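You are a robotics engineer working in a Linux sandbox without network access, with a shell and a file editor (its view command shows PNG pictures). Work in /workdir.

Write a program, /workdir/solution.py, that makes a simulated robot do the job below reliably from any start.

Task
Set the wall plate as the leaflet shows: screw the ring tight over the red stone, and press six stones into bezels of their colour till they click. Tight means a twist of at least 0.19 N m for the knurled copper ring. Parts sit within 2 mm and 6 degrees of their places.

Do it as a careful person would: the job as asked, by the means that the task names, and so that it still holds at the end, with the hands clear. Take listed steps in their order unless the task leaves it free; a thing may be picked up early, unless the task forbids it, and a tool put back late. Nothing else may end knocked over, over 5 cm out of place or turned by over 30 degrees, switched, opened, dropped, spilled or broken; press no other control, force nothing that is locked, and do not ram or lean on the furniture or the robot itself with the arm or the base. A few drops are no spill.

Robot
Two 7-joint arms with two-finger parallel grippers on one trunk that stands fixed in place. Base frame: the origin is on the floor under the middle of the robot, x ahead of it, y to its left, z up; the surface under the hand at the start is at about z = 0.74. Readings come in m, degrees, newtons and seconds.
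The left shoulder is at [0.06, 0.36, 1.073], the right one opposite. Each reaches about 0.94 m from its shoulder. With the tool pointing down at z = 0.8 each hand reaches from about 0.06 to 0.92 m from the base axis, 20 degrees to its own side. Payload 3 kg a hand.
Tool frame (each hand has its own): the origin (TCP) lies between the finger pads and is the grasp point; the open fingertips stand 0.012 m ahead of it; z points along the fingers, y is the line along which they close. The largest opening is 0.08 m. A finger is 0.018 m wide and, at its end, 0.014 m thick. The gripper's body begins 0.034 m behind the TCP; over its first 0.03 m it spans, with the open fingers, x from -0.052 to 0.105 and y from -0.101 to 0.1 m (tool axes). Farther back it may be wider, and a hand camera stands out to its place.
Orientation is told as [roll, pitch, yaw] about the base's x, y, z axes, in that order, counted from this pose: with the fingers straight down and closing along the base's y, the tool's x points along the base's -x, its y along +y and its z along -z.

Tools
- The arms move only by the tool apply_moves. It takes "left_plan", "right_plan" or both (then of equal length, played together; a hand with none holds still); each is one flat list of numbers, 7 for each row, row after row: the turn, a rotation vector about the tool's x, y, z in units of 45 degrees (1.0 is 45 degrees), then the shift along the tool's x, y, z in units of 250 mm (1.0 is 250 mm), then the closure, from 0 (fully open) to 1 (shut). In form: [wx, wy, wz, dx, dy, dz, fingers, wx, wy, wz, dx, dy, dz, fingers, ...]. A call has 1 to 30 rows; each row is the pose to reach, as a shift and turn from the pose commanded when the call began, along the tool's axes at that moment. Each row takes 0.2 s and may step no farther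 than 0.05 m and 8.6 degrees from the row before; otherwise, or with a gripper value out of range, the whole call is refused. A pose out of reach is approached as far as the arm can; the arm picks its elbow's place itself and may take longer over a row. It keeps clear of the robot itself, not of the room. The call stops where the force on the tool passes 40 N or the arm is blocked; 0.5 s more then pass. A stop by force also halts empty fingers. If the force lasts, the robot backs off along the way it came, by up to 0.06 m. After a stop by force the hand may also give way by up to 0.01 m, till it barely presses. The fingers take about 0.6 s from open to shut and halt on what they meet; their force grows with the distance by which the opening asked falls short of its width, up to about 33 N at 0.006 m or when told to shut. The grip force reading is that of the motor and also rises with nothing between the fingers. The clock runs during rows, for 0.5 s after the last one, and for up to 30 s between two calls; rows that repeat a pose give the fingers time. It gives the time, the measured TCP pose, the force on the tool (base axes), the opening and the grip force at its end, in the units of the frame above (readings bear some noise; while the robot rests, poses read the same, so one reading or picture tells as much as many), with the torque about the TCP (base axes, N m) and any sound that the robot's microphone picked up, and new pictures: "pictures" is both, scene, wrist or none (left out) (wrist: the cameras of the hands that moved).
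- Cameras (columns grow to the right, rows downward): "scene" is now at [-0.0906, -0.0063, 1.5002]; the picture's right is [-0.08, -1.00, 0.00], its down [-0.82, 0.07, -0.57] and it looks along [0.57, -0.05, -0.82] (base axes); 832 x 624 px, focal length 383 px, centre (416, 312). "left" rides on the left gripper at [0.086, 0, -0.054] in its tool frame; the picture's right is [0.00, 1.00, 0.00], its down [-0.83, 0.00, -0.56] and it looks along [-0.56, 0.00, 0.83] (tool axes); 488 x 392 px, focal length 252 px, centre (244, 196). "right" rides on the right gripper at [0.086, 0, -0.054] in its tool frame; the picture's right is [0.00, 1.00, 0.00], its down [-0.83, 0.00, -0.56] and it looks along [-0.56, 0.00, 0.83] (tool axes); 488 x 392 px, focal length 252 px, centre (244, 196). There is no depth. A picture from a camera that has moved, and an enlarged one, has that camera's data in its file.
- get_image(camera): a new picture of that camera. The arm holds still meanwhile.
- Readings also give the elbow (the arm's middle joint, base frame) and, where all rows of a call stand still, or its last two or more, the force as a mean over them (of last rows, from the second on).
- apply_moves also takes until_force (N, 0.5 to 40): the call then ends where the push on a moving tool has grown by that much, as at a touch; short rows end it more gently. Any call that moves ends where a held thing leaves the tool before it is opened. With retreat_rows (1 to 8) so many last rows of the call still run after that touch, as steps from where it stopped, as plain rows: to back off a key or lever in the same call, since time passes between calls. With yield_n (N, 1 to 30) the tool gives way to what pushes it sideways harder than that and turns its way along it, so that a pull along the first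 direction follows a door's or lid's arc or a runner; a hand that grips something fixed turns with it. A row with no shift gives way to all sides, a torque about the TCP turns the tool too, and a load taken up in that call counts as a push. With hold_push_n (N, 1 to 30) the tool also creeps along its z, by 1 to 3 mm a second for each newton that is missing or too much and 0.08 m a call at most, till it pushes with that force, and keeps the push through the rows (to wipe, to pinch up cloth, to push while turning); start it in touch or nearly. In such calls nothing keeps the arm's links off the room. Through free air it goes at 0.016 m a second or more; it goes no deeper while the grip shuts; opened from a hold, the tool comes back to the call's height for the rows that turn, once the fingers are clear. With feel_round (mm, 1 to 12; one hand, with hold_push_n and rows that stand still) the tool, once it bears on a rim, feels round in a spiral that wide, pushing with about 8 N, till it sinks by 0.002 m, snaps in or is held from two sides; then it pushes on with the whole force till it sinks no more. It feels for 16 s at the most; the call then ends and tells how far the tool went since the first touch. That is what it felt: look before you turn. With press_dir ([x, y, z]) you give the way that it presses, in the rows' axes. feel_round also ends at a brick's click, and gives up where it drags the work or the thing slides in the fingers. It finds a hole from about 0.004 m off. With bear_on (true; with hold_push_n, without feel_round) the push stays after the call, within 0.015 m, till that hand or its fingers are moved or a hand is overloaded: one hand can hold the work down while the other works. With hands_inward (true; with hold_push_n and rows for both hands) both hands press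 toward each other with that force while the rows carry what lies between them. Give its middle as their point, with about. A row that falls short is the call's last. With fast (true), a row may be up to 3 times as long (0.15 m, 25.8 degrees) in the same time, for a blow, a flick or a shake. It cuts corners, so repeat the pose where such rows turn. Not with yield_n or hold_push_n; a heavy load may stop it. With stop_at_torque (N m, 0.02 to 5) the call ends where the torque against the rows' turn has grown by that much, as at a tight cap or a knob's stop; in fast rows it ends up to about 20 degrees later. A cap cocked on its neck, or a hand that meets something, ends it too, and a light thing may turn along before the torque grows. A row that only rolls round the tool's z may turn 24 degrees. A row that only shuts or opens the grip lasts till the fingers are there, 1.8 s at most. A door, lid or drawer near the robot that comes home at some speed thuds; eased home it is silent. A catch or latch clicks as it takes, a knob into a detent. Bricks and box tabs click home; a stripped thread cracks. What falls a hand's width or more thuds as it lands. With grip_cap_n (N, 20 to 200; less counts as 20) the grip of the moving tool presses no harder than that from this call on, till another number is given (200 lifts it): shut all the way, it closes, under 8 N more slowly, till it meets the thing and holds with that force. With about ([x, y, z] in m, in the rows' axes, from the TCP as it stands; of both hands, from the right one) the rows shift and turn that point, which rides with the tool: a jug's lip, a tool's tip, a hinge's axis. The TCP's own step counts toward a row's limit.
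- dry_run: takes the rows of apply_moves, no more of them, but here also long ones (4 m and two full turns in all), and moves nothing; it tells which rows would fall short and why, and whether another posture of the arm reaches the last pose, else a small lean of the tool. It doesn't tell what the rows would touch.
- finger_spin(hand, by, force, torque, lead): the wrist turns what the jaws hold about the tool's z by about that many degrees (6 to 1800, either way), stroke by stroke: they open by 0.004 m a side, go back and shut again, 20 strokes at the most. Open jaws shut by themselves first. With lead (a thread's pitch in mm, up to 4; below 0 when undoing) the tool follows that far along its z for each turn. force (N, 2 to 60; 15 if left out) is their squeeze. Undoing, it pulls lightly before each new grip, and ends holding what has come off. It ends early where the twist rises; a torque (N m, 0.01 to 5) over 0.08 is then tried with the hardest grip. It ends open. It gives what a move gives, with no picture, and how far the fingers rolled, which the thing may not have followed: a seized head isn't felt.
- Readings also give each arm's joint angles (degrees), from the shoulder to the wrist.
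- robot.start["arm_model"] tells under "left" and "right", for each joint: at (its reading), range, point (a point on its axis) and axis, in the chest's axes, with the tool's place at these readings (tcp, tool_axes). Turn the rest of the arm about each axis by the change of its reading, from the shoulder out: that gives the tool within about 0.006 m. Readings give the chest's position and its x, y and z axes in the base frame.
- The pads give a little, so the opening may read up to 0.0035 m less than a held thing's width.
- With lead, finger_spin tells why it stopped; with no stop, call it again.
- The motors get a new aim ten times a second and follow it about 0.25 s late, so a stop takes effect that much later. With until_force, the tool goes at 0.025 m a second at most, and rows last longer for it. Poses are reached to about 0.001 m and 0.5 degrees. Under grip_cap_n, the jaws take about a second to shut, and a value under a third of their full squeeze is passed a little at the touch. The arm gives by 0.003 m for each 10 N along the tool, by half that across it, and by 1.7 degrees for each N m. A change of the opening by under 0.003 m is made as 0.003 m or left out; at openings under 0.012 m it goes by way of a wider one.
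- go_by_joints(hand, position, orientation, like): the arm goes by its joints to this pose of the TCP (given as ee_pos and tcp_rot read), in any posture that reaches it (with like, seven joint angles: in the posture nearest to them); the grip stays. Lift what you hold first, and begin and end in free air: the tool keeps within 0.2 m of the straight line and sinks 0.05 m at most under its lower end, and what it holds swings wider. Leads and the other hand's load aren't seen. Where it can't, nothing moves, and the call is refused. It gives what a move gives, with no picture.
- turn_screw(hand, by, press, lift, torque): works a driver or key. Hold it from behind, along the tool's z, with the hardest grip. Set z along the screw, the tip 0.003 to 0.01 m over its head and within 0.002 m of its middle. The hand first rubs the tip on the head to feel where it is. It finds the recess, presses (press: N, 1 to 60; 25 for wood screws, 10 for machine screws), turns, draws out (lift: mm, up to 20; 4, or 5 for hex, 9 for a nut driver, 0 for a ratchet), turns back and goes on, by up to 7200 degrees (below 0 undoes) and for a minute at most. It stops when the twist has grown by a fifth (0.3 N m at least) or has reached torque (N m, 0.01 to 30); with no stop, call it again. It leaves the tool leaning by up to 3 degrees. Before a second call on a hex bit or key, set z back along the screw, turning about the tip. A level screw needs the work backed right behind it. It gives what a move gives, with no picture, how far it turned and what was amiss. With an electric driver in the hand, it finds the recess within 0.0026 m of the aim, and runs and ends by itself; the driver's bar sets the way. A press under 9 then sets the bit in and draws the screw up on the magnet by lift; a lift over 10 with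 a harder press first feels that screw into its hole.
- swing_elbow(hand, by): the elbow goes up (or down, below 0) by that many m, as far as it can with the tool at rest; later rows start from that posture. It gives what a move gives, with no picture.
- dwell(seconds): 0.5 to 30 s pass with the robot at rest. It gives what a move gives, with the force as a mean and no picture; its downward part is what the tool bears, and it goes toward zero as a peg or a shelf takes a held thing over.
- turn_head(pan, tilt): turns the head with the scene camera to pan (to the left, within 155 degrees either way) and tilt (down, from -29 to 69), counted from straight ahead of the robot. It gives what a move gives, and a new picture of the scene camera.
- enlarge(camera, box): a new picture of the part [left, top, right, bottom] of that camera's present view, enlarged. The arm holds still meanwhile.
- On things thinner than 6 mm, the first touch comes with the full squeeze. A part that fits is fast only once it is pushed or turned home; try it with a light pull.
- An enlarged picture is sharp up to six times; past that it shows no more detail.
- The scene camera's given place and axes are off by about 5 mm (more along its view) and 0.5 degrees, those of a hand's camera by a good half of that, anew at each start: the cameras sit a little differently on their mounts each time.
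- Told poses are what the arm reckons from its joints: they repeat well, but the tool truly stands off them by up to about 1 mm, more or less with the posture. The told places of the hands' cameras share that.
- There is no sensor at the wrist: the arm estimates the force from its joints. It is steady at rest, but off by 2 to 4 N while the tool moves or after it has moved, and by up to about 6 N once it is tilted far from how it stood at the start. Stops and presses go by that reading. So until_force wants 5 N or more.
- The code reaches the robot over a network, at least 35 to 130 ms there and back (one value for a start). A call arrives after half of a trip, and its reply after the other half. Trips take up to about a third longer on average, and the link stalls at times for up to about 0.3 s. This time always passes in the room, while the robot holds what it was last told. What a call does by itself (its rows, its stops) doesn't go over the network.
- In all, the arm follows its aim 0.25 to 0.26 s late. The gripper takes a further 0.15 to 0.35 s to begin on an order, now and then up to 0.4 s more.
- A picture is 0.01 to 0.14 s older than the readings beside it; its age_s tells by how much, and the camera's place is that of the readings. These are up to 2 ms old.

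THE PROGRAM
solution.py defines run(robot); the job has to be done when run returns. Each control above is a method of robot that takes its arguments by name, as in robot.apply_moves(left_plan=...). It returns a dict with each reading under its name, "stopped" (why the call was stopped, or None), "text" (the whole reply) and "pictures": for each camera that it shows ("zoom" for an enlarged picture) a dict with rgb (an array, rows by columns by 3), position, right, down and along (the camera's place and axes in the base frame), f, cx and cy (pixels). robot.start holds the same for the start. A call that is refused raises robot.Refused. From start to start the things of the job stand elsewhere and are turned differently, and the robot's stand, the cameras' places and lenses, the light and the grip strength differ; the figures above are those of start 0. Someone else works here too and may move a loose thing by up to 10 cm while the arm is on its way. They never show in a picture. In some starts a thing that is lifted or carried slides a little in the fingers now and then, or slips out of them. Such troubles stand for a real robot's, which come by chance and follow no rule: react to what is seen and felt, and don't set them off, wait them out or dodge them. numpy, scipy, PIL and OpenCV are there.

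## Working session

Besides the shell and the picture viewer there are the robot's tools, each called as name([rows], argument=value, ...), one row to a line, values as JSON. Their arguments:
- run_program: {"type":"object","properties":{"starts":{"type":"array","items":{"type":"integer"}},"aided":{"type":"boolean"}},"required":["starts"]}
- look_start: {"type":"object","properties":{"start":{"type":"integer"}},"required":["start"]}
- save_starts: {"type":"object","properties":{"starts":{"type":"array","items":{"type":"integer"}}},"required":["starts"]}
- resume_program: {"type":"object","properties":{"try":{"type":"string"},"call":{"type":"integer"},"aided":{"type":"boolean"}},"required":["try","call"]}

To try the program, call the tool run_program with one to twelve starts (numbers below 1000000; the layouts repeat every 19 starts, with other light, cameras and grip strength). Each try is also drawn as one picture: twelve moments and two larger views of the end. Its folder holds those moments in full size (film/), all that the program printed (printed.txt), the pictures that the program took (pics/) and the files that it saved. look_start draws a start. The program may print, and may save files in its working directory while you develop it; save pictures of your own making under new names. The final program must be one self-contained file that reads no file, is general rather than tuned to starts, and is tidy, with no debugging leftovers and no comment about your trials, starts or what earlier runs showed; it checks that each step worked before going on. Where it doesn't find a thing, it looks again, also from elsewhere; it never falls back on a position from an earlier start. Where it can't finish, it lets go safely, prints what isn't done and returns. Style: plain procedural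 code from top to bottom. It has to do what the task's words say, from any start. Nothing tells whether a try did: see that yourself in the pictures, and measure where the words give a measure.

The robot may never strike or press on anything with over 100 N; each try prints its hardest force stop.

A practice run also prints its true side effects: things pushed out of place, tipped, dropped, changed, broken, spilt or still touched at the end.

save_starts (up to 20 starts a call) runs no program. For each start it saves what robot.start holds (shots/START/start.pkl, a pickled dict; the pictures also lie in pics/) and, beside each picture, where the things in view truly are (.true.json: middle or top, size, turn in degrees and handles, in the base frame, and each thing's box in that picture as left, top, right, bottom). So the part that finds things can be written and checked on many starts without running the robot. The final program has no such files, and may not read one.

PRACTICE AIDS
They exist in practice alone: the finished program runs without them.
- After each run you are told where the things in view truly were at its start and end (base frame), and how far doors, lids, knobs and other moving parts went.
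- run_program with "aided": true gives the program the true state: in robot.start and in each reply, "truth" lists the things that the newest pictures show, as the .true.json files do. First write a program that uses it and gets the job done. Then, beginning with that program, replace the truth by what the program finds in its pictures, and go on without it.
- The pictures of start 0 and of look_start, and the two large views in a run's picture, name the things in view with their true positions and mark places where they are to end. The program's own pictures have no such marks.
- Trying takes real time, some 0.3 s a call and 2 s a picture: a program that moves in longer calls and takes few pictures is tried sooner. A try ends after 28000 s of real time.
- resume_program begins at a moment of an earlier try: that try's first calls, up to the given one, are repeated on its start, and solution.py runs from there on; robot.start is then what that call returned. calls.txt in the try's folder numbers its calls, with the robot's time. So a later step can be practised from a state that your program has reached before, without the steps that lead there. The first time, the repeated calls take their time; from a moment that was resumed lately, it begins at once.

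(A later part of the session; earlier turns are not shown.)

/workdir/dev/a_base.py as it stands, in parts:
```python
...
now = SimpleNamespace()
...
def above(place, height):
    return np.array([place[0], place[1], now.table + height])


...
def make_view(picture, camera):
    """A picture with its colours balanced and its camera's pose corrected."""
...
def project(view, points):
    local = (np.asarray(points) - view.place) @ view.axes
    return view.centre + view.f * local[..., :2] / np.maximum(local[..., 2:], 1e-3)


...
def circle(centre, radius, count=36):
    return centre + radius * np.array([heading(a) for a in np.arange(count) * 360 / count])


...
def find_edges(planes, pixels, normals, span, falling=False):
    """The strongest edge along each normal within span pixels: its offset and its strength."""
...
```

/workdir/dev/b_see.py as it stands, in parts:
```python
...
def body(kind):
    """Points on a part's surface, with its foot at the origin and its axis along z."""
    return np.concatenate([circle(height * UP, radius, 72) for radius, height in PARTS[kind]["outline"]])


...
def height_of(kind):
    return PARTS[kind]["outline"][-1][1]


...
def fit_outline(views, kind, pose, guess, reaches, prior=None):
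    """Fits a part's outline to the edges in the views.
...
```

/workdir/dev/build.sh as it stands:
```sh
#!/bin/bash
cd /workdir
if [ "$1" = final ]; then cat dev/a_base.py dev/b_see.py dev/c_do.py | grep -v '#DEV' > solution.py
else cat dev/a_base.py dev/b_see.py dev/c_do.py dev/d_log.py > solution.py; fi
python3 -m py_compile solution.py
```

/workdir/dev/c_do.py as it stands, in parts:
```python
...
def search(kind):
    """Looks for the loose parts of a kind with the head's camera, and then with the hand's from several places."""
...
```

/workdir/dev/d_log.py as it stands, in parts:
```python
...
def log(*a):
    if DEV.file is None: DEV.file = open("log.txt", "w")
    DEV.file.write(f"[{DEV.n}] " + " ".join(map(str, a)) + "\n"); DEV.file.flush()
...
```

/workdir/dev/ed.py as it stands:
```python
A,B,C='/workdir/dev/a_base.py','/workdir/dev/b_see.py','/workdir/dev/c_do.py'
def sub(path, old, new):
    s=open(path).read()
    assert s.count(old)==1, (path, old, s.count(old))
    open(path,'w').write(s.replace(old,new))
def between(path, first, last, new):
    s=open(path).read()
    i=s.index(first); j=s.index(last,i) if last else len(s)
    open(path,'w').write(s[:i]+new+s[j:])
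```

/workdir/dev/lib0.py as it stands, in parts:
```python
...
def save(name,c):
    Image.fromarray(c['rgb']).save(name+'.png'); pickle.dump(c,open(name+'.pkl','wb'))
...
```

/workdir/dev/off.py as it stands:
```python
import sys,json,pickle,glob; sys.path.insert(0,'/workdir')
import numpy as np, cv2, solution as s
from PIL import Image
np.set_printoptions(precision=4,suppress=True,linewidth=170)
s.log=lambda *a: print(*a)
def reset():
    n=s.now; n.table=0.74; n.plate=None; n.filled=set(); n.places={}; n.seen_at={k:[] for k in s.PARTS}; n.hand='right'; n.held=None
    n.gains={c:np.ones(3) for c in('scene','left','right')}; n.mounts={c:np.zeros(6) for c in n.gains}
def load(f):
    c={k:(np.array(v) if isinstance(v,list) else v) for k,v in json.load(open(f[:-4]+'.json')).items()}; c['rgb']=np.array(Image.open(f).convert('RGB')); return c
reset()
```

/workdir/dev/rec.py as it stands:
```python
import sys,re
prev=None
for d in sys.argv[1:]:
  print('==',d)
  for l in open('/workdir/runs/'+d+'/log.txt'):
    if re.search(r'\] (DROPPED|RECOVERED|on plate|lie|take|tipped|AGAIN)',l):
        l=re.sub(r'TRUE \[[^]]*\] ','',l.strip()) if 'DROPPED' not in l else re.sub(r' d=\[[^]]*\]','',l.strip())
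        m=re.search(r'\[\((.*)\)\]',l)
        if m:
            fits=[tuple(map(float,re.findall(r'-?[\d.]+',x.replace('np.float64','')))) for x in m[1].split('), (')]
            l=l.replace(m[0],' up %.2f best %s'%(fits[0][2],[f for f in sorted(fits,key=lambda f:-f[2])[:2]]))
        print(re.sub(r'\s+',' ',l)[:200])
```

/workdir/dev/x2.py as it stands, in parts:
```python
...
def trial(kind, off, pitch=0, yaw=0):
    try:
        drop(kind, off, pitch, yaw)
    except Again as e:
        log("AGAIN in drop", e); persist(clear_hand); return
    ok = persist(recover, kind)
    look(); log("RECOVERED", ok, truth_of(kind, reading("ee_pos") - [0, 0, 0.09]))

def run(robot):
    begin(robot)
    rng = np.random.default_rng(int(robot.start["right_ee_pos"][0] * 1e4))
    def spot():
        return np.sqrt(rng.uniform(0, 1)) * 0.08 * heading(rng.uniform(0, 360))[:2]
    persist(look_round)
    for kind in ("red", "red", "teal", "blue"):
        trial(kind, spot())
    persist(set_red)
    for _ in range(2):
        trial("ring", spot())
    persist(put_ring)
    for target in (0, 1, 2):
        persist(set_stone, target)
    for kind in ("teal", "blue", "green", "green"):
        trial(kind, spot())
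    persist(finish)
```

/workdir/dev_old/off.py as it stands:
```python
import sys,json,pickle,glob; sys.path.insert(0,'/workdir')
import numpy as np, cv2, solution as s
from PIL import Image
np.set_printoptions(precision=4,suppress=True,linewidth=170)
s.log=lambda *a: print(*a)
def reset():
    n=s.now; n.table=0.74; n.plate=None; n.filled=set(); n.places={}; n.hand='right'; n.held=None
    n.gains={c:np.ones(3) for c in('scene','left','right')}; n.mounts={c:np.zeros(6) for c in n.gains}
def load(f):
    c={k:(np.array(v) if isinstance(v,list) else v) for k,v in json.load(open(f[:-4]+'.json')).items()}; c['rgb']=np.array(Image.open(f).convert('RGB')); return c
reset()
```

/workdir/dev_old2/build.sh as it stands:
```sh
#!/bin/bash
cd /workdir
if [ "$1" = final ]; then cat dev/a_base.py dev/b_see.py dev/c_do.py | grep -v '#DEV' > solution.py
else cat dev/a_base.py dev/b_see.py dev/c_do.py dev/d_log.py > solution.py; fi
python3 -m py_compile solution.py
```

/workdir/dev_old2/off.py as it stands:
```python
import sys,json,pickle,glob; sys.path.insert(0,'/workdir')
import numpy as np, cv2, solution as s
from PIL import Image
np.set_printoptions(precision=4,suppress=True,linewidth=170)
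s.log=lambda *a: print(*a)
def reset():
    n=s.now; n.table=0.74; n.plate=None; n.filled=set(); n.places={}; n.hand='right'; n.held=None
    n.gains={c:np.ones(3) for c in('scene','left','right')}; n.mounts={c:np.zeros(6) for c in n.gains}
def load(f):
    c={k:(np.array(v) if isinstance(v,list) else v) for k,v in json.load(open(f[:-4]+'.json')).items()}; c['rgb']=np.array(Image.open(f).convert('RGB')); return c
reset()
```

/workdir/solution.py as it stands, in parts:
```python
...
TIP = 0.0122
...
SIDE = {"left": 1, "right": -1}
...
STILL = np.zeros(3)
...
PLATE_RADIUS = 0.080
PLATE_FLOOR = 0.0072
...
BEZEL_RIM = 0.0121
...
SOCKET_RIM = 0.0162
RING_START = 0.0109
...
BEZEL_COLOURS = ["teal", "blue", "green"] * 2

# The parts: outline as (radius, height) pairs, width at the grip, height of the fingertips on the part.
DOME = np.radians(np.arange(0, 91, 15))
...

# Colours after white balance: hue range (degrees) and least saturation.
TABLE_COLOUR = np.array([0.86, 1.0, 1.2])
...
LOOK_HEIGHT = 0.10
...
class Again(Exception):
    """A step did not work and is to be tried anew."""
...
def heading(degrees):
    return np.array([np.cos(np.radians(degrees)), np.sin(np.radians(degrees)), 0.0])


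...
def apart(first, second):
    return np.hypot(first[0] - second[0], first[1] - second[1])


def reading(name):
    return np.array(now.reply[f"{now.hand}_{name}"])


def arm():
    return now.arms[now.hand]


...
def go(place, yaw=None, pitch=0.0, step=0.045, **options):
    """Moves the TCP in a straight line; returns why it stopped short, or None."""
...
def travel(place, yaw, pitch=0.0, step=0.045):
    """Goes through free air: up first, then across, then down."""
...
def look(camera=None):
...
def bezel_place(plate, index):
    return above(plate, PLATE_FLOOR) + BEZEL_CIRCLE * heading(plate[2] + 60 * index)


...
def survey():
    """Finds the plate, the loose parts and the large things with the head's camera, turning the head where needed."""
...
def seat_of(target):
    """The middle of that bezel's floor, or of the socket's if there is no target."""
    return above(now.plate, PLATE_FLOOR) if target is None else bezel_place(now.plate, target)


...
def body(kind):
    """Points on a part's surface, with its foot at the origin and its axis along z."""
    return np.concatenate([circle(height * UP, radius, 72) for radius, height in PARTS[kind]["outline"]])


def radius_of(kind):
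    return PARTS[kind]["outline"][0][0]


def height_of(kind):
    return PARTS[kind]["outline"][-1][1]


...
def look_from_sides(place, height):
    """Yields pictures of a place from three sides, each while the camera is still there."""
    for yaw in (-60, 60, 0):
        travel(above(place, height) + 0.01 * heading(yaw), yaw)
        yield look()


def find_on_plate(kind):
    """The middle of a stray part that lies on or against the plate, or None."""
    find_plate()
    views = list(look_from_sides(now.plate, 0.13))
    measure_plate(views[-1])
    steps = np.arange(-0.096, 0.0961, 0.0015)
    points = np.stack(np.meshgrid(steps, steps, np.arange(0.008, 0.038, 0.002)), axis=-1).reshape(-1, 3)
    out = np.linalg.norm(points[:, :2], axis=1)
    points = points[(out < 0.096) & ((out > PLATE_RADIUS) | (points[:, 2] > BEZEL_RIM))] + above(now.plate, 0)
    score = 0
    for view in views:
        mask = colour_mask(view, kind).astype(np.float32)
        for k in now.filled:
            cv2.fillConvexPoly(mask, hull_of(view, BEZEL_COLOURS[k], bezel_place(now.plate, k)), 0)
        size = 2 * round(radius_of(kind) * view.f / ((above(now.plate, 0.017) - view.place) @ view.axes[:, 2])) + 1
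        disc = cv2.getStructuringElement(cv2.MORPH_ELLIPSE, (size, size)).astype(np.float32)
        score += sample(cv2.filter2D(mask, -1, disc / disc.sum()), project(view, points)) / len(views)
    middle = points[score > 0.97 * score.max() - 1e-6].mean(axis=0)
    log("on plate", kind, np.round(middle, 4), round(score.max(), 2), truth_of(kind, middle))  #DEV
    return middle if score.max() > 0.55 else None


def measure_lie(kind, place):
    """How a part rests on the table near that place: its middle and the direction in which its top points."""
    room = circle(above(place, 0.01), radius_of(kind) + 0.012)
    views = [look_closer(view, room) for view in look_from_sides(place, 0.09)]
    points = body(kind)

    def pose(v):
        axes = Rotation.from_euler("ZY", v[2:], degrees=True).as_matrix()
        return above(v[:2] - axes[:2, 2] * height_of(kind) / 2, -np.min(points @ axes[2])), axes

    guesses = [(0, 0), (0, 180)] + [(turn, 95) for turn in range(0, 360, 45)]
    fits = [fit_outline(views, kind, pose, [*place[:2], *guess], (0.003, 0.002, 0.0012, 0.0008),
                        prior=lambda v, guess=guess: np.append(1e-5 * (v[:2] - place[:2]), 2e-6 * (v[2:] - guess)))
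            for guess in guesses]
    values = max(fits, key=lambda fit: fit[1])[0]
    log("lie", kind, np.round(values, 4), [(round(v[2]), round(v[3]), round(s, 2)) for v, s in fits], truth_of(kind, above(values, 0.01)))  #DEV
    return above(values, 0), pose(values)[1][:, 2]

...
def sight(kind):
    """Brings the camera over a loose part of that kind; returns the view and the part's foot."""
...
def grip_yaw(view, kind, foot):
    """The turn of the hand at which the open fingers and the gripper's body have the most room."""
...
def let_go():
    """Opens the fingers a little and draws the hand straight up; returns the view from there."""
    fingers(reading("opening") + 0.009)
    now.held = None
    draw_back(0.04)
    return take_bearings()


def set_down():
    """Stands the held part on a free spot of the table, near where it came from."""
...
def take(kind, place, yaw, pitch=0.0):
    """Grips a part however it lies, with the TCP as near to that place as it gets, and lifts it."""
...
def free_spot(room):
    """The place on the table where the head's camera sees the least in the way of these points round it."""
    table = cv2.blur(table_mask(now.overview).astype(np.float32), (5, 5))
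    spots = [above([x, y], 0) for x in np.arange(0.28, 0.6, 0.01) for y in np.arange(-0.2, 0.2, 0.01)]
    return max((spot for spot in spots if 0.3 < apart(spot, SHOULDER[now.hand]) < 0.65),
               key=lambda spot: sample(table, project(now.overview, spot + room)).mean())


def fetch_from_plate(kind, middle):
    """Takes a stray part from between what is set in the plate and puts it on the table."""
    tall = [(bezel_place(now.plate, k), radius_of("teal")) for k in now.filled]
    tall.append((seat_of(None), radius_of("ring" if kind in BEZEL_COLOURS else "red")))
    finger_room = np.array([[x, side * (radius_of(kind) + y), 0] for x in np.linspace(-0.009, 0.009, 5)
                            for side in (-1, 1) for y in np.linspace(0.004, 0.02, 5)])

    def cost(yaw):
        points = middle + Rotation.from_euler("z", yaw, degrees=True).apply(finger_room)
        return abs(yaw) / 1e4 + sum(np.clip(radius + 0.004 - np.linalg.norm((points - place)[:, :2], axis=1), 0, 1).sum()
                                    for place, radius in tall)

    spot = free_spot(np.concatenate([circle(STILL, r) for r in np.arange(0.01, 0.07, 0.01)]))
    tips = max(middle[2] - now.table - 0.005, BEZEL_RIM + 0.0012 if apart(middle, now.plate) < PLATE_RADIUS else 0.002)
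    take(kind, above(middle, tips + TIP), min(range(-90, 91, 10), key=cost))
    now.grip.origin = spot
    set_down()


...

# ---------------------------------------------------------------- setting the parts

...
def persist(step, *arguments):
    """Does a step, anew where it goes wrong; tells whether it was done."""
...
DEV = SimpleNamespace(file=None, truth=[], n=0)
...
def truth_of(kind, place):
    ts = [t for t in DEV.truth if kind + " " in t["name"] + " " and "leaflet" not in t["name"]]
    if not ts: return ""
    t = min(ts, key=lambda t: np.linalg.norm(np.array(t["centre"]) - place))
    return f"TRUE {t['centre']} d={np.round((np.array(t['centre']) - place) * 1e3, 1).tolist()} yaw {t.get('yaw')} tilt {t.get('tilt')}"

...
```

```bash
cd /workdir && for s in 2 13; do grep -B1 "tipped at" runs/016_start$s/log.txt | grep " \. t=" | sed -E 's/Tz=.*until_force.: 6\}//' | cut -c1-150; done; ls runs/016_start2/pics | grep -E "^(27[0-9]|28[0-2])_zoom.png"; cat dev/mont.py
```

```text
[121]   . t=174.9 r n=17 p=[0.361, -0.0906, 0.7656] r=[-0.1, 55.0, -90.0] F=[2.8, 1.0, 1.3]   stopped in row 14 (right hand): the force on the tool ch
[322]   . t=443.5 r n=17 p=[0.3599, -0.0894, 0.7644] r=[0.2, 55.1, -90.0] F=[2.1, -0.4, 0.1]   stopped in row 13 (right hand): the force on the tool c
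[668]   . t=872.1 r n=17 p=[0.3605, -0.0889, 0.7625] r=[0.1, 55.0, -89.9] F=[2.7, 0.1, 0.4]   stopped in row 15 (right hand): the force on the tool ch
[777]   . t=1025.3 r n=17 p=[0.3599, -0.0888, 0.7685] r=[0.4, 54.8, -89.9] F=[1.7, 0.4, 1.5]   stopped in row 13 (right hand): the force on the tool c
[811]   . t=1076.4 r n=17 p=[0.3601, -0.0887, 0.7697] r=[-0.1, 54.9, -90.0] F=[2.5, 1.2, 2.0]   stopped in row 13 (right hand): the force on the tool 
[846]   . t=1130.8 r n=17 p=[0.3602, -0.0903, 0.7679] r=[-0.3, 55.0, -90.2] F=[1.8, -0.2, 0.0]   stopped in row 13 (right hand): the force on the tool
[972]   . t=1303.9 r n=17 p=[0.3604, -0.089, 0.7673] r=[0.0, 54.8, -90.2] F=[2.7, 0.7, 0.7]   stopped in row 13 (right hand): the force on the tool ch
[131]   . t=168.8 r n=17 p=[0.4109, 0.1801, 0.7643] r=[0.0, 54.9, -90.3] F=[-2.1, -0.2, 4.6]   stopped in row 14 (right hand): the force on the tool c
[163]   . t=220.2 r n=17 p=[0.4099, -0.1003, 0.7657] r=[0.0, 54.8, -90.0] F=[-0.5, 0.0, 6.9]   stopped in row 14 (right hand): the force on the tool c
[833]   . t=1034.2 r n=17 p=[0.5909, -0.0996, 0.7565] r=[-0.5, 54.8, -90.6] F=[1.1, -0.8, 4.2]   stopped in row 16 (right hand): the force on the tool
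274_zoom.png
277_zoom.png
280_zoom.png
import sys,numpy as np
from PIL import Image
out=sys.argv[1]; cols=int(sys.argv[2]); sc=float(sys.argv[3])
ims=[Image.open(f).convert('RGB') for f in sys.argv[4:]]
ims=[i.resize((int(i.width*sc),int(i.height*sc)),Image.LANCZOS) for i in ims]
w=max(i.width for i in ims);h=max(i.height for i in ims)
rows=(len(ims)+cols-1)//cols
M=Image.new('RGB',(w*cols,h*rows))
for k,i in enumerate(ims): M.paste(i,(k%cols*w,k//cols*h))
M.save(out)
```

```bash
cd /workdir && P=runs/016_start2/pics; python3 dev/mont.py v/lie.png 3 0.7 $P/274_zoom.png $P/277_zoom.png $P/280_zoom.png $(ls $P/89[0-9]_zoom.png $P/90[0-3]_zoom.png | tail -3) $(ls $P/07[0-9]_zoom.png $P/08[01]_zoom.png | tail -3); ls $P | grep -E "^(76|77|78|96|97|98)[0-9]_.*png" | tr '\n' ' '; grep -n -A3 "^\[776\]" runs/016_start2/log.txt | cut -c1-260
```

```text
760_right.png 762_right.png 764_right.png 766_right.png 771_scene.png 772_scene.png 773_zoom.png 780_right.png 785_right.png 788_right.png 789_zoom.png 960_zoom.png 962_right.png 963_zoom.png 965_right.png 966_zoom.png 968_right.png 969_zoom.png 970_right.png 973_right.png 974_zoom.png 976_right.png 979_zoom.png 984_right.png 986_right.png 988_right.png 645:[776]   . t=1022.1 r n=9 p=[0.3605, -0.0894, 0.8009] r=[0.4, 54.9, -89.9] F=[2.0, 0.1, 1.0] Tz=0.04 o=0.0184 g=32.0 e=[0.05, -0.08, 1.24]   
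646-[777]   . t=1025.3 r n=17 p=[0.3599, -0.0888, 0.7685] r=[0.4, 54.8, -89.9] F=[1.7, 0.4, 1.5] Tz=-0.11 o=0.0184 g=32.1 e=[0.07, -0.07, 1.22] {'until_force': 6}  stopped in row 13 (right hand): the force on the tool changed by as much as
647-[777] tipped at [ 0.3599 -0.0888  0.7685]
648-[778]   . t=1026.9 r n=2 p=[0.3599, -0.0889, 0.7685] r=[0.4, 54.8, -89.9] F=[1.9, 0.1, 0.8] Tz=-0.11 o=0.0276 g=0.0 e=[0.07, -0.07, 1.22]   ls: cannot access 'runs/016_start2/pics/90[0-3]_zoom.png': No such file or directory
ls: cannot access 'runs/016_start2/pics/07[0-9]_zoom.png': No such file or directory
ls: cannot access 'runs/016_start2/pics/08[01]_zoom.png': No such file or directory
```

View /workdir/v/lie.png

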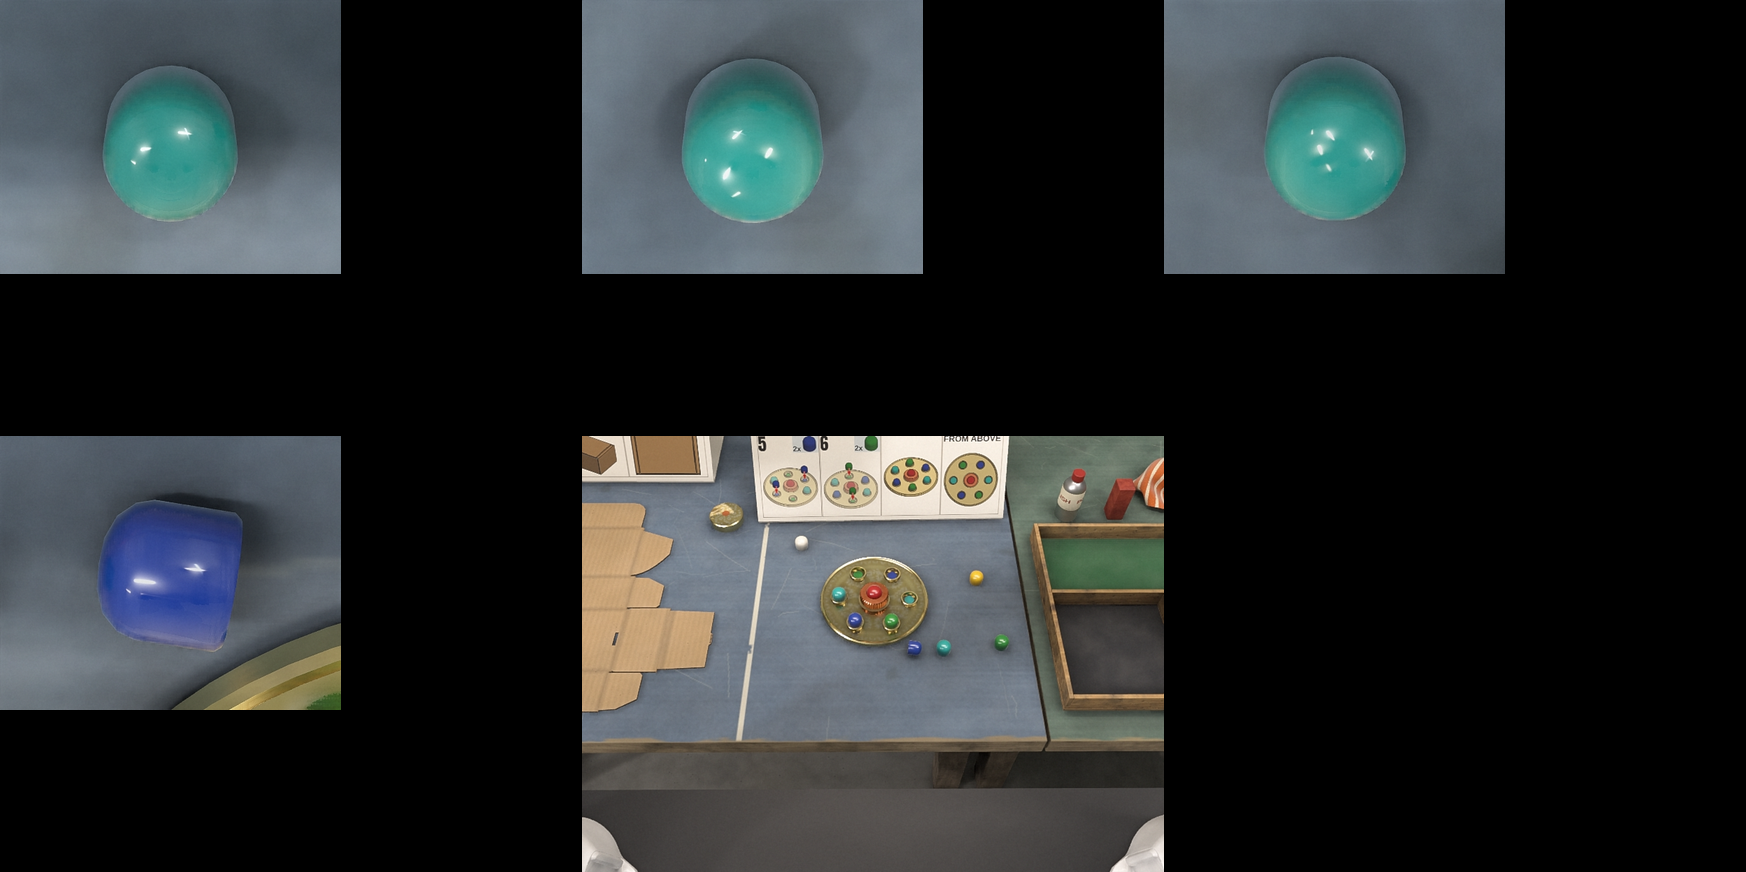

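```bash
cd /workdir && cat > dev/lie.py <<'E'
from off import *
import re
from scipy.spatial.transform import Rotation
def cases(run):
    d='/workdir/runs/'+run
    L=open(d+'/log.txt').read().splitlines()
    zs=sorted(glob.glob(d+'/pics/*_zoom.png'),key=lambda f:int(f.split('/')[-1].split('_')[0]))
    num=lambda f:int(f.split('/')[-1].split('_')[0])
    Z=[(num(f),f,json.load(open(f[:-4]+'.json'))) for f in zs]
    yaw=lambda c: np.degrees(np.arctan2(c['right'][1],c['right'][0]))-90
    trip=[]
    for a,b,c in zip(Z,Z[1:],Z[2:]):
        if abs(yaw(a[2])+60)<3 and abs(yaw(b[2])-60)<3 and abs(yaw(c[2]))<3 and c[0]-a[0]<12: trip.append([a[1],b[1],c[1]])
    lies=[l for l in L if '] lie ' in l]
    cal=[l for l in L if '] calibrate' in l][0]
    v=[np.array(x.split(),float) for x in re.findall(r'\[([-\d. ]+)\]',cal)[1:3]]
    mount=np.r_[v[0]/1e3,np.radians(v[1])]
    table=float([l for l in L if '] table' in l][0].split()[-1])
    assert len(trip)==len(lies),(len(trip),len(lies))
    for t,l in zip(trip,lies):
        reset(); s.now.mounts['right']=mount.copy(); s.now.table=0.74
        kind=l.split()[2]; tr=np.array(eval(re.search(r'TRUE (\[.*?\])',l)[1])); tilt=int(l.split()[-1]); ty=float(l.split()[-3])
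        v0=s.make_view(load(t[0]),'right'); s.now.gains['right']=s.TABLE_COLOUR/np.median((v0.rgb/v0.rgb[...,1:2])[:40].reshape(-1,3),axis=0)
        yield kind,tr,tilt,ty,[s.make_view(load(f),'right') for f in t]
if __name__=='__main__':
  out=[]
  for kind,tr,tilt,ty,views in cases('016_start2'):
    if 80<tilt<120 and len(out)<6 and (kind!='red' or not out):
        pts=s.body(kind)
        def pose(v):
            axes = Rotation.from_euler("ZY", v[2:], degrees=True).as_matrix()
            return s.above(v[:2] - axes[:2, 2] * s.height_of(kind) / 2, -np.min(pts @ axes[2])), axes
        val,sh=s.fit_outline(views,kind,pose,[*tr[:2],ty-90,tilt],(0.003,0.002,0.0012,0.0008))
        print(kind,val,sh)
        foot,axes=pose(val)
        for v in views:
            im=v.picture['rgb'].copy()
            cv2.polylines(im,[cv2.convexHull((s.project(v,foot+pts@axes.T)*16-8).astype(np.int32))],True,(255,255,0),1,cv2.LINE_AA,4)
            out.append(im)
  Image.fromarray(np.vstack([np.hstack(out[i:i+3]) for i in (0,3)])).save('/workdir/v/lie.png')
E
python3 dev/lie.py
```

```text
red [   0.5431   -0.1008 -163.3714  116.2669] 0.21296296296296297
blue [  0.3892   0.1112 -78.5372  95.7144] 0.6157407407407407
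```

View /workdir/v/lie.png

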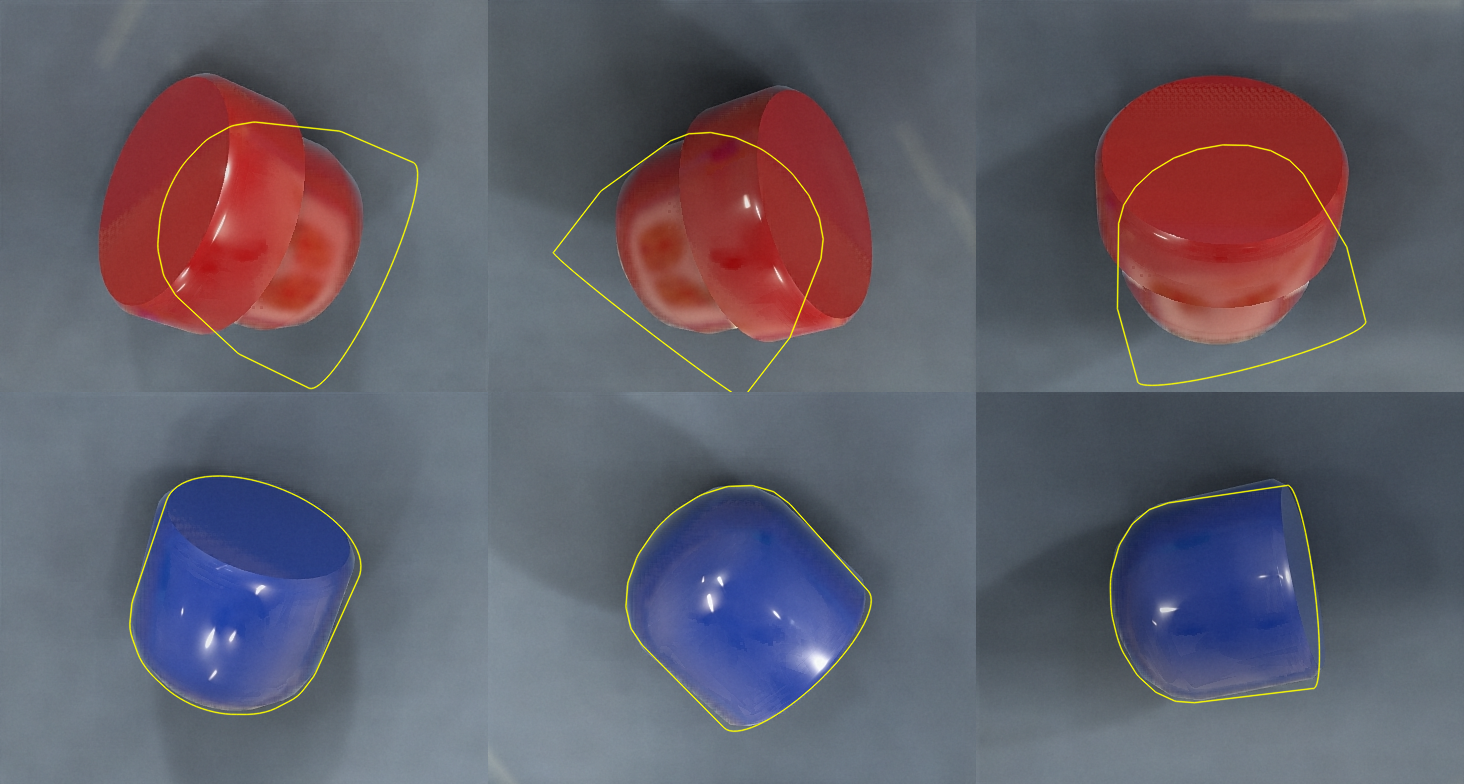

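```bash
cd /workdir && cat > dev/t.py <<'E'
from lie import *
from scipy.optimize import least_squares
normals=s.circle(np.zeros(3),1.0,72)[:,:2]
ring=s.circle(np.zeros(3),1.0,48)
def pts_of(prof): return np.concatenate([ring*r+[0,0,h] for r,h in prof])
def mkpose(pts,H):
    def pose(v):
        axes = Rotation.from_euler("ZY", v[2:4], degrees=True).as_matrix()
        return s.above(v[:2] - axes[:2, 2] * H / 2, -np.min(pts @ axes[2])), axes
    return pose
C=[c for c in cases('016_start2')]
pickle.dump(C,open('/tmp/lie2.pkl','wb'))
for red in (False,True):
    data=[]
    for kind,tr,tilt,ty,views in C:
        if (kind=='red')!=red: continue
        pts=s.body(kind); pose=mkpose(pts,s.height_of(kind))
        gs=[(0,0)] if tilt<10 else [(h,tilt) for h in range(0,360,45)]
        fits=[s.fit_outline(views,kind,pose,[*tr[:2],*g],(0.003,0.002,0.0012,0.0008)) for g in gs]
        fits=[f for f in fits if abs(abs(f[0][3])-tilt)<14]
        if not fits: continue
        val,sh=max(fits,key=lambda f:f[1]); foot,axes=pose(val); m=[]
        for v in views:
            px=s.project(v,foot+pts@axes.T); outer=(px@normals.T).argmax(0); sc=v.f/((foot-v.place)@v.axes[:,2])
            pl=np.moveaxis(np.sqrt(v.rgb+4)*20,2,0)
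            off,st=s.find_edges([pl[1]*.5,pl[0]-pl[1],pl[2]-pl[1]],px[outer],normals,0.001*sc); g=st>1
            m.append((v,normals[g],sc,((px[outer]*normals).sum(1)+off)[g]))
        data.append((val,m,tilt))
    if red: H=[0,1.2,9,15,18,20.5,22.5,23.8]; R=[13.3,14,13.8,11.6,11.2,10,7.6,4.5]; T=24.5
    else: H=[0,1.2,12,14.5,16.5,18.2]; R=[9.3,10,9.7,9.2,7.6,4.6]; T=19
    n=len(R)
    def res(p):
        prof=[(r/1e3,h/1e3) for r,h in zip(p[:n],H)]+[(0,p[n]/1e3)]; pts=pts_of(prof); pose=mkpose(pts,p[n]/1e3); o=[]
        for i,(val,m,t) in enumerate(data):
            q=p[n+1+5*i:n+6+5*i]; foot,axes=pose(val+q[:4]*[1e-3,1e-3,1,1]); foot=foot+[0,0,q[4]*1e-3]
            for v,nn,sc,e in m: o.append(((s.project(v,foot+pts@axes.T)@nn.T).max(0)-e)/sc*1e3)
            o.append(q*[.01,.01,.01,.01,.5])
        return np.concatenate(o+[0.05*(p[:n+1]-[*R,T])])
    f=least_squares(res,[*R,T]+[0]*5*len(data),loss='cauchy',f_scale=0.2,max_nfev=25)
    print('red' if red else 'stone',len(data),list(zip(np.round(f.x[:n],2).tolist(),H)),f.x[n],np.mean(abs(f.fun)<.4))
    print(' tilts',[(t,round(v[3]+f.x[n+4+5*i])) for i,(v,m,t) in enumerate(data)], np.round(f.x[n+5::5],2))
E
time python3 dev/t.py
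```

```text
stone 18 [(9.3, 0), (9.95, 1.2), (9.96, 12), (9.36, 14.5), (7.71, 16.5), (4.95, 18.2)] 18.924565499075026 0.9449021627188465
 tilts [(0, 0), (93, 92), (93, 93), (0, 0), (0, 0), (0, -1), (93, 93), (0, 0), (93, 94), (93, 94), (168, 170), (93, 93), (93, 92), (90, 90), (168, 170), (168, 170), (168, 170), (168, 170)] [-0.13 -0.56 -0.59 -0.28 -0.15  0.05 -0.56  0.15 -0.61 -0.33 -0.11 -0.52 -0.6  -0.21  0.04 -0.1  -0.45 -0.05]
red 5 [(13.17, 0), (14.0, 1.2), (14.0, 9), (11.6, 15), (11.06, 18), (10.23, 20.5), (7.97, 22.5), (5.49, 23.8)] 25.583653010653823 0.9325095057034221
 tilts [(108, 109), (108, 107), (0, 1), (0, 1), (0, 0)] [-0.18 -0.04 -0.07  0.16  0.02]
real	0m37.741s
user	0m40.297s
sys	0m1.502s
```

```bash
cd /workdir && awk -F'[][]' '$2>=456 && $2<=650' runs/016_start13/log.txt | grep -E "\] (plate|lowered|eased|sight|in hand|AGAIN)|feel_round" | sed -E 's/TRUE \[[^]]*\] //; s/ e=\[[^]]*\]//; s/ opening.*//' | cut -c1-175 | head -40
```

```text
[468] sight ring [0.4993 0.0833 0.7401] rough [ 0.7  -0.01] 0.76 d=[0.7, 0.7, 5.9] yaw 102.0 tilt 0
[473] in hand [0.1  0.03] 0.72 d=[0.7, 0.4, 5.9] yaw 103.0 tilt 0
[476] plate [0.4029, -0.0578, 74.3937] moved [-1.46 -1.49  1.31] [2, 3] 0.23
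[478] plate [0.4042, -0.0582, 73.7013] moved [ 1.27 -0.34 -0.69] [2, 3] 0.11
[480] in hand [0.13 0.07] 0.72 d=[0.7, 0.8, 5.7] yaw 102.0 tilt 0
[481] lowered [ 0.87 -0.41 -0.  ] foot 26.9
[483]   . t=619.8 r n=5 p=[0.4011, -0.0576, 0.7792] r=[-0.1, -0.5, 0.0] F=[-0.2, -1.6, 1.8] Tz=-0.04 o=0.0403 g=40.4 {'hold_push_n': 10, 'feel_round': 4} {'the right tool went
[483] eased in: foot 20.5
[485] AGAIN the ring part did not go in
[501] plate [0.404, -0.0565, 74.2843] moved [-0.61  0.48  0.25] [0, 1, 2, 3, 4, 5] 4.03
[501] plate [0.404, -0.0565, 74.2758] moved [0.07 0.04 0.04] [0, 1, 2, 3, 4, 5] 4.07
[504] sight ring [0.4792 0.104  0.7401] rough [0.56 0.01] 0.75 d=[-0.2, 1.0, 5.9] yaw 103.0 tilt 0
[509] in hand [0.08 0.06] 0.75 d=[0.8, 0.3, 5.9] yaw 103.0 tilt 0
[512] plate [0.4045, -0.0591, 74.5397] moved [ 0.52 -2.59  0.3 ] [2, 3] 0.21
[513] AGAIN the part met something
[530] plate [0.4038, -0.0564, 74.3101] moved [-0.3   0.68  0.27] [0, 1, 2, 3, 4, 5] 3.97
[530] plate [0.4038, -0.0564, 74.31] moved [0.06 0.07 0.03] [0, 1, 2, 3, 4, 5] 3.94
[533] sight ring [0.459  0.0843 0.7401] rough [ 0.41 -0.09] 0.76 d=[-0.0, 0.7, 5.9] yaw 103.0 tilt 0
[538] in hand [-0.26  0.09] 0.75 d=[-0.0, 0.3, 5.9] yaw 103.0 tilt 0
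[541] plate [0.4039, -0.0588, 74.7182] moved [ 0.14 -2.35  0.44] [2, 3] 0.21
[543] in hand [-0.29  0.06] 0.74 d=[0.6, 0.8, 5.9] yaw 103.0 tilt 0
[544] lowered [ 0.44  0.   -0.  ] foot 26.6
[546]   . t=693.3 r n=5 p=[0.403, -0.0573, 0.7793] r=[0.1, -1.1, -0.1] F=[-1.8, 1.1, 0.2] Tz=0.06 o=0.0403 g=41.2 {'hold_push_n': 10, 'feel_round': 4} {'the right tool went si
[546] eased in: foot 20.3
[548] AGAIN the ring part did not go in
[549] AGAIN the ring part slipped out
[558] plate [0.405, -0.0563, 74.0553] moved [-0.61  0.21  0.25] [0, 1, 2, 3, 4, 5] 3.91
[558] plate [0.405, -0.0563, 74.0493] moved [0.02 0.04 0.03] [0, 1, 2, 3, 4, 5] 3.93
[563] sight ring [0.452  0.0534 0.7401] rough [0.59 0.12] 0.76 d=[-0.0, 0.6, 5.9] yaw 95.0 tilt 0
[568] in hand [-0.01  0.08] 0.86 d=[0.7, 1.0, 5.9] yaw 96.0 tilt 0
[571] plate [0.4055, -0.0594, 74.2815] moved [ 0.59 -3.02  0.26] [2, 3] 0.2
[573] in hand [-0.    0.05] 0.83 d=[0.1, 0.5, 6.2] yaw 66.0 tilt 0
[574] lowered [ 0.64  0.16 -0.  ] foot 26.0
[576]   . t=728.2 r n=5 p=[0.4024, -0.0571, 0.7787] r=[-0.7, -0.5, 0.1] F=[-0.7, -1.5, 3.0] Tz=0.04 o=0.0412 g=40.3 {'hold_push_n': 10, 'feel_round': 4} {'the right tool went 
[576] eased in: foot 20.1
[578] AGAIN the ring part did not go in
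[594] plate [0.4056, -0.0566, 74.1053] moved [-0.34  0.5   0.19] [0, 1, 2, 3, 4, 5] 3.91
[594] plate [0.4056, -0.0566, 74.1008] moved [0.08 0.09 0.05] [0, 1, 2, 3, 4, 5] 3.93
[597] sight ring [0.4233 0.074  0.7401] rough [ 0.67 -0.35] 0.82 d=[0.7, 1.0, 5.9] yaw 102.0 tilt 0
[602] in hand [0.28 0.16] 0.76 d=[-0.2, 0.8, 5.9] yaw 102.0 tilt 0
```

```bash
cd /workdir && cat > dev/t.py <<'E'
from ed import *
between(A,'# The parts: outline','# Colours after','''# The parts: outline as (radius, height) pairs in mm, width at the grip, height of the fingertips on the part.
STONE = dict(outline=[(9.3, 0), (10, 1.2), (10, 12), (9.4, 14.5), (7.7, 16.5), (5, 18.2), (0, 19)],
             width=0.020, hold=0.0063)
PARTS = {
    "red": dict(outline=[(13.2, 0), (14, 1.2), (14, 9), (11.6, 15), (11.1, 18), (10.2, 20.5), (8, 22.5), (5.5, 23.8), (0, 25)],
                width=0.0232, hold=0.0105),
    "ring": dict(outline=[(21, 0), (21, 11), (19.5, 12)], width=0.042, hold=0.0062),
    "teal": STONE, "blue": STONE, "green": STONE,
}

''')
sub(B,'''for radius, height in PARTS[kind]["outline"]])''','''for radius, height in PARTS[kind]["outline"]]) / 1000''')
sub(B,'''    return PARTS[kind]["outline"][0][0]''','''    return max(PARTS[kind]["outline"])[0] / 1000''')
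sub(B,'''    return PARTS[kind]["outline"][-1][1]''','''    return PARTS[kind]["outline"][-1][1] / 1000''')
sub(B,'''above(place, height) + 0.01 * heading(yaw), yaw)
        yield''','''above(place, height), yaw)
        yield''')
sub(B,'look_from_sides(now.plate, 0.13)','look_from_sides(now.plate, 0.17)')
sub(B,'''    points = points[(out < 0.096) & ((out > PLATE_RADIUS) | (points[:, 2] > BEZEL_RIM))] + above(now.plate, 0)
''','''    lowest, highest = np.where(out < PLATE_RADIUS, BEZEL_RIM, 0), 0.045 - 0.3 * out
    points = points[(out < 0.096) & (points[:, 2] > lowest) & (points[:, 2] < highest)] + above(now.plate, 0)
''')
sub(B,'score.max() > 0.55','score.max() > 0.5')
between(B,'''    def pose(v):
        axes = Rotation.from_euler("ZY", v[2:]''','''    values = max(fits''','''    def pose(v):
        axes = Rotation.from_euler("ZY", v[3:], degrees=True).as_matrix()
        return above(v[:2] - axes[:2, 2] * height_of(kind) / 2, v[2] - np.min(points @ axes[2])), axes

    def fit(guess):
        return fit_outline(views, kind, pose, guess, (0.003, 0.002, 0.0012, 0.0008),
                           prior=lambda v: (v - guess) * [1e-5, 1e-5, 0.5, 2e-6, 2e-6])

    lies = [(0, 0), (0, 180)] + [(turn, 95) for turn in range(0, 360, 45)]
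    fits = [fit([*place[:2], 0, *lie]) for lie in lies]
''')
sub(B,'''max(fits, key=lambda fit: fit[1])[0]''','''max(fits, key=lambda found: found[1])[0]''')
sub(B,'''np.round(values, 4), [(round(v[2]), round(v[3])''','''np.round(values, 3).tolist(), [(round(v[3]), round(v[4])''')
between(C,'def fetch_from_plate','# ---------------------------------------------------------------- setting the parts','''def plate_heights(points, kind):
    """How high the plate, with what is set in it before a part of that kind, stands at these points."""
    middle = seat_of(None)
    things = [(middle, PLATE_RADIUS, PLATE_FLOOR + 0.002), (middle, 0.017, SOCKET_RIM)]
    things += [(bezel_place(now.plate, k), 0.013, BEZEL_RIM) for k in range(6)]
    things += [(bezel_place(now.plate, k), radius_of("teal"), PLATE_FLOOR + height_of("teal")) for k in now.filled]
    things += [(middle, PARTS["red"]["width"] / 2, PLATE_FLOOR + height_of("red"))] * (kind != "red")
    things += [(middle, radius_of("ring"), PLATE_FLOOR + height_of("ring"))] * (kind in BEZEL_COLOURS)
    return np.max([height * (np.linalg.norm((points - place)[:, :2], axis=1) < radius + 0.001)
                   for place, radius, height in things], axis=0)


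def fetch_from_plate(kind, middle):
    """Takes a stray part from between what is set in the plate and puts it on the table."""
    survey()
    spot = free_spot(np.concatenate([circle(STILL, r) for r in np.arange(0.01, 0.07, 0.01)]))
    finger_room = np.array([[x, side * (radius_of(kind) + y), 0] for x in np.linspace(-0.009, 0.009, 7)
                            for side in (-1, 1) for y in np.linspace(0, 0.02, 8)])
    heights = {yaw: plate_heights(middle + Rotation.from_euler("z", yaw, degrees=True).apply(finger_room), kind)
               for yaw in range(-90, 91, 10)}
    yaw = min(heights, key=lambda y: heights[y].max() + heights[y].mean() + abs(y) / 1e5)
    if kind == "ring" and apart(middle, now.plate) < 0.008:
        level_ring()
        middle = seat_of(None)
    take(kind, above(middle, min(heights[yaw].max() + 0.0015, middle[2] - now.table + 0.011) + TIP), yaw)
    now.grip.origin = spot
    set_down()


def level_ring():
    """Pats a ring that hangs askew on the socket, so that it does not bind there."""
    arm().opening = 0.028
    for yaw in (-60, 0, 60):
        travel(above(now.plate, 0.055), yaw)
        go(above(now.plate, RING_START + height_of("ring") + TIP - 0.002), step=0.002, until_force=8)
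        log("pat", reading("ee_pos")[2], look() and truth_of("ring", seat_of(None)))  #DEV


def turn_over(kind, middle, top):
    """Tips a part that lies on its side onto its foot; one whose top points the wrong way is only turned round."""
    yaw = np.degrees(np.arctan2(top[1], top[0])) % 360 - 180 if top[2] > -0.8 else grip_yaw(look(), kind, middle)
    if abs(yaw) > 100:
        take(kind, above(middle, TIP + 0.002), yaw - 180 * np.sign(yaw))
        now.grip.yaw = -105 * np.sign(yaw)
        set_down()
        return
    side = SIDE[now.hand]
    survey()
    strip = [[x, side * y, 0] for x in np.arange(-0.11, 0.111, 0.02) for y in np.arange(0.03, 0.13, 0.02)]
    spot = free_spot(np.concatenate([strip] + [circle(STILL, r) for r in np.arange(0.01, 0.06, 0.01)]))
    take(kind, above(middle, TIP + 0.0035) - 0.002 * heading(yaw), yaw, -20)
    travel(above(spot, LOOK_HEIGHT), 90 * side, step=0.03)
    travel(above(spot, 0.05), 90 * side, 42)
    go(above(spot, TIP), step=0.003, until_force=6)
    log("tipped at", reading("ee_pos"))  #DEV
    let_go()
    now.places[kind].insert(0, spot)


def recover(kind):
    """Sees to it that a part that was dropped stands upright on the table."""
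    middle = find_on_plate(kind)
    if middle is not None:
        fetch_from_plate(kind, middle)
    if kind == "ring":
        return
    for _ in range(6):
        middle, top = measure_lie(kind, sight(kind)[1])
        if top[2] > 0.95:
            return
        turn_over(kind, middle, top)
    raise Again(f"the {kind} stone does not stand")


''')
sub(C,'''        middle = seat_of(None)
    take''','''        middle = above(now.plate, RING_START)
    take''')
E
python3 dev/t.py && python3 - <<'E'
s=open('/workdir/dev/x2.py').read()
s=s[:s.index('    for kind in ("red", "red"')]+'''    for kind in ("red", "teal"):
        trial(kind, spot(), 0, rng.uniform(-40, 40))
    persist(set_red)
    for _ in range(5):
        trial("ring", rng.uniform(0.004, 0.014) * heading(rng.uniform(0, 360))[:2])
    trial("ring", spot())
    persist(put_ring)
    for target in (0, 1, 2):
        persist(set_stone, target)
    for kind in ("teal", "blue", "green"):
        trial(kind, spot())
        persist(set_stone, 3 + BEZEL_COLOURS.index(kind))
    persist(finish)
'''
open('/workdir/dev/x2.py','w').write(s)
E
sed -i 's/tipped|AGAIN/tipped|pat|AGAIN/' dev/rec.py; dev/build.sh && cat dev/x2.py >> solution.py && python3 -m py_compile solution.py
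```

```text
(no output)
```

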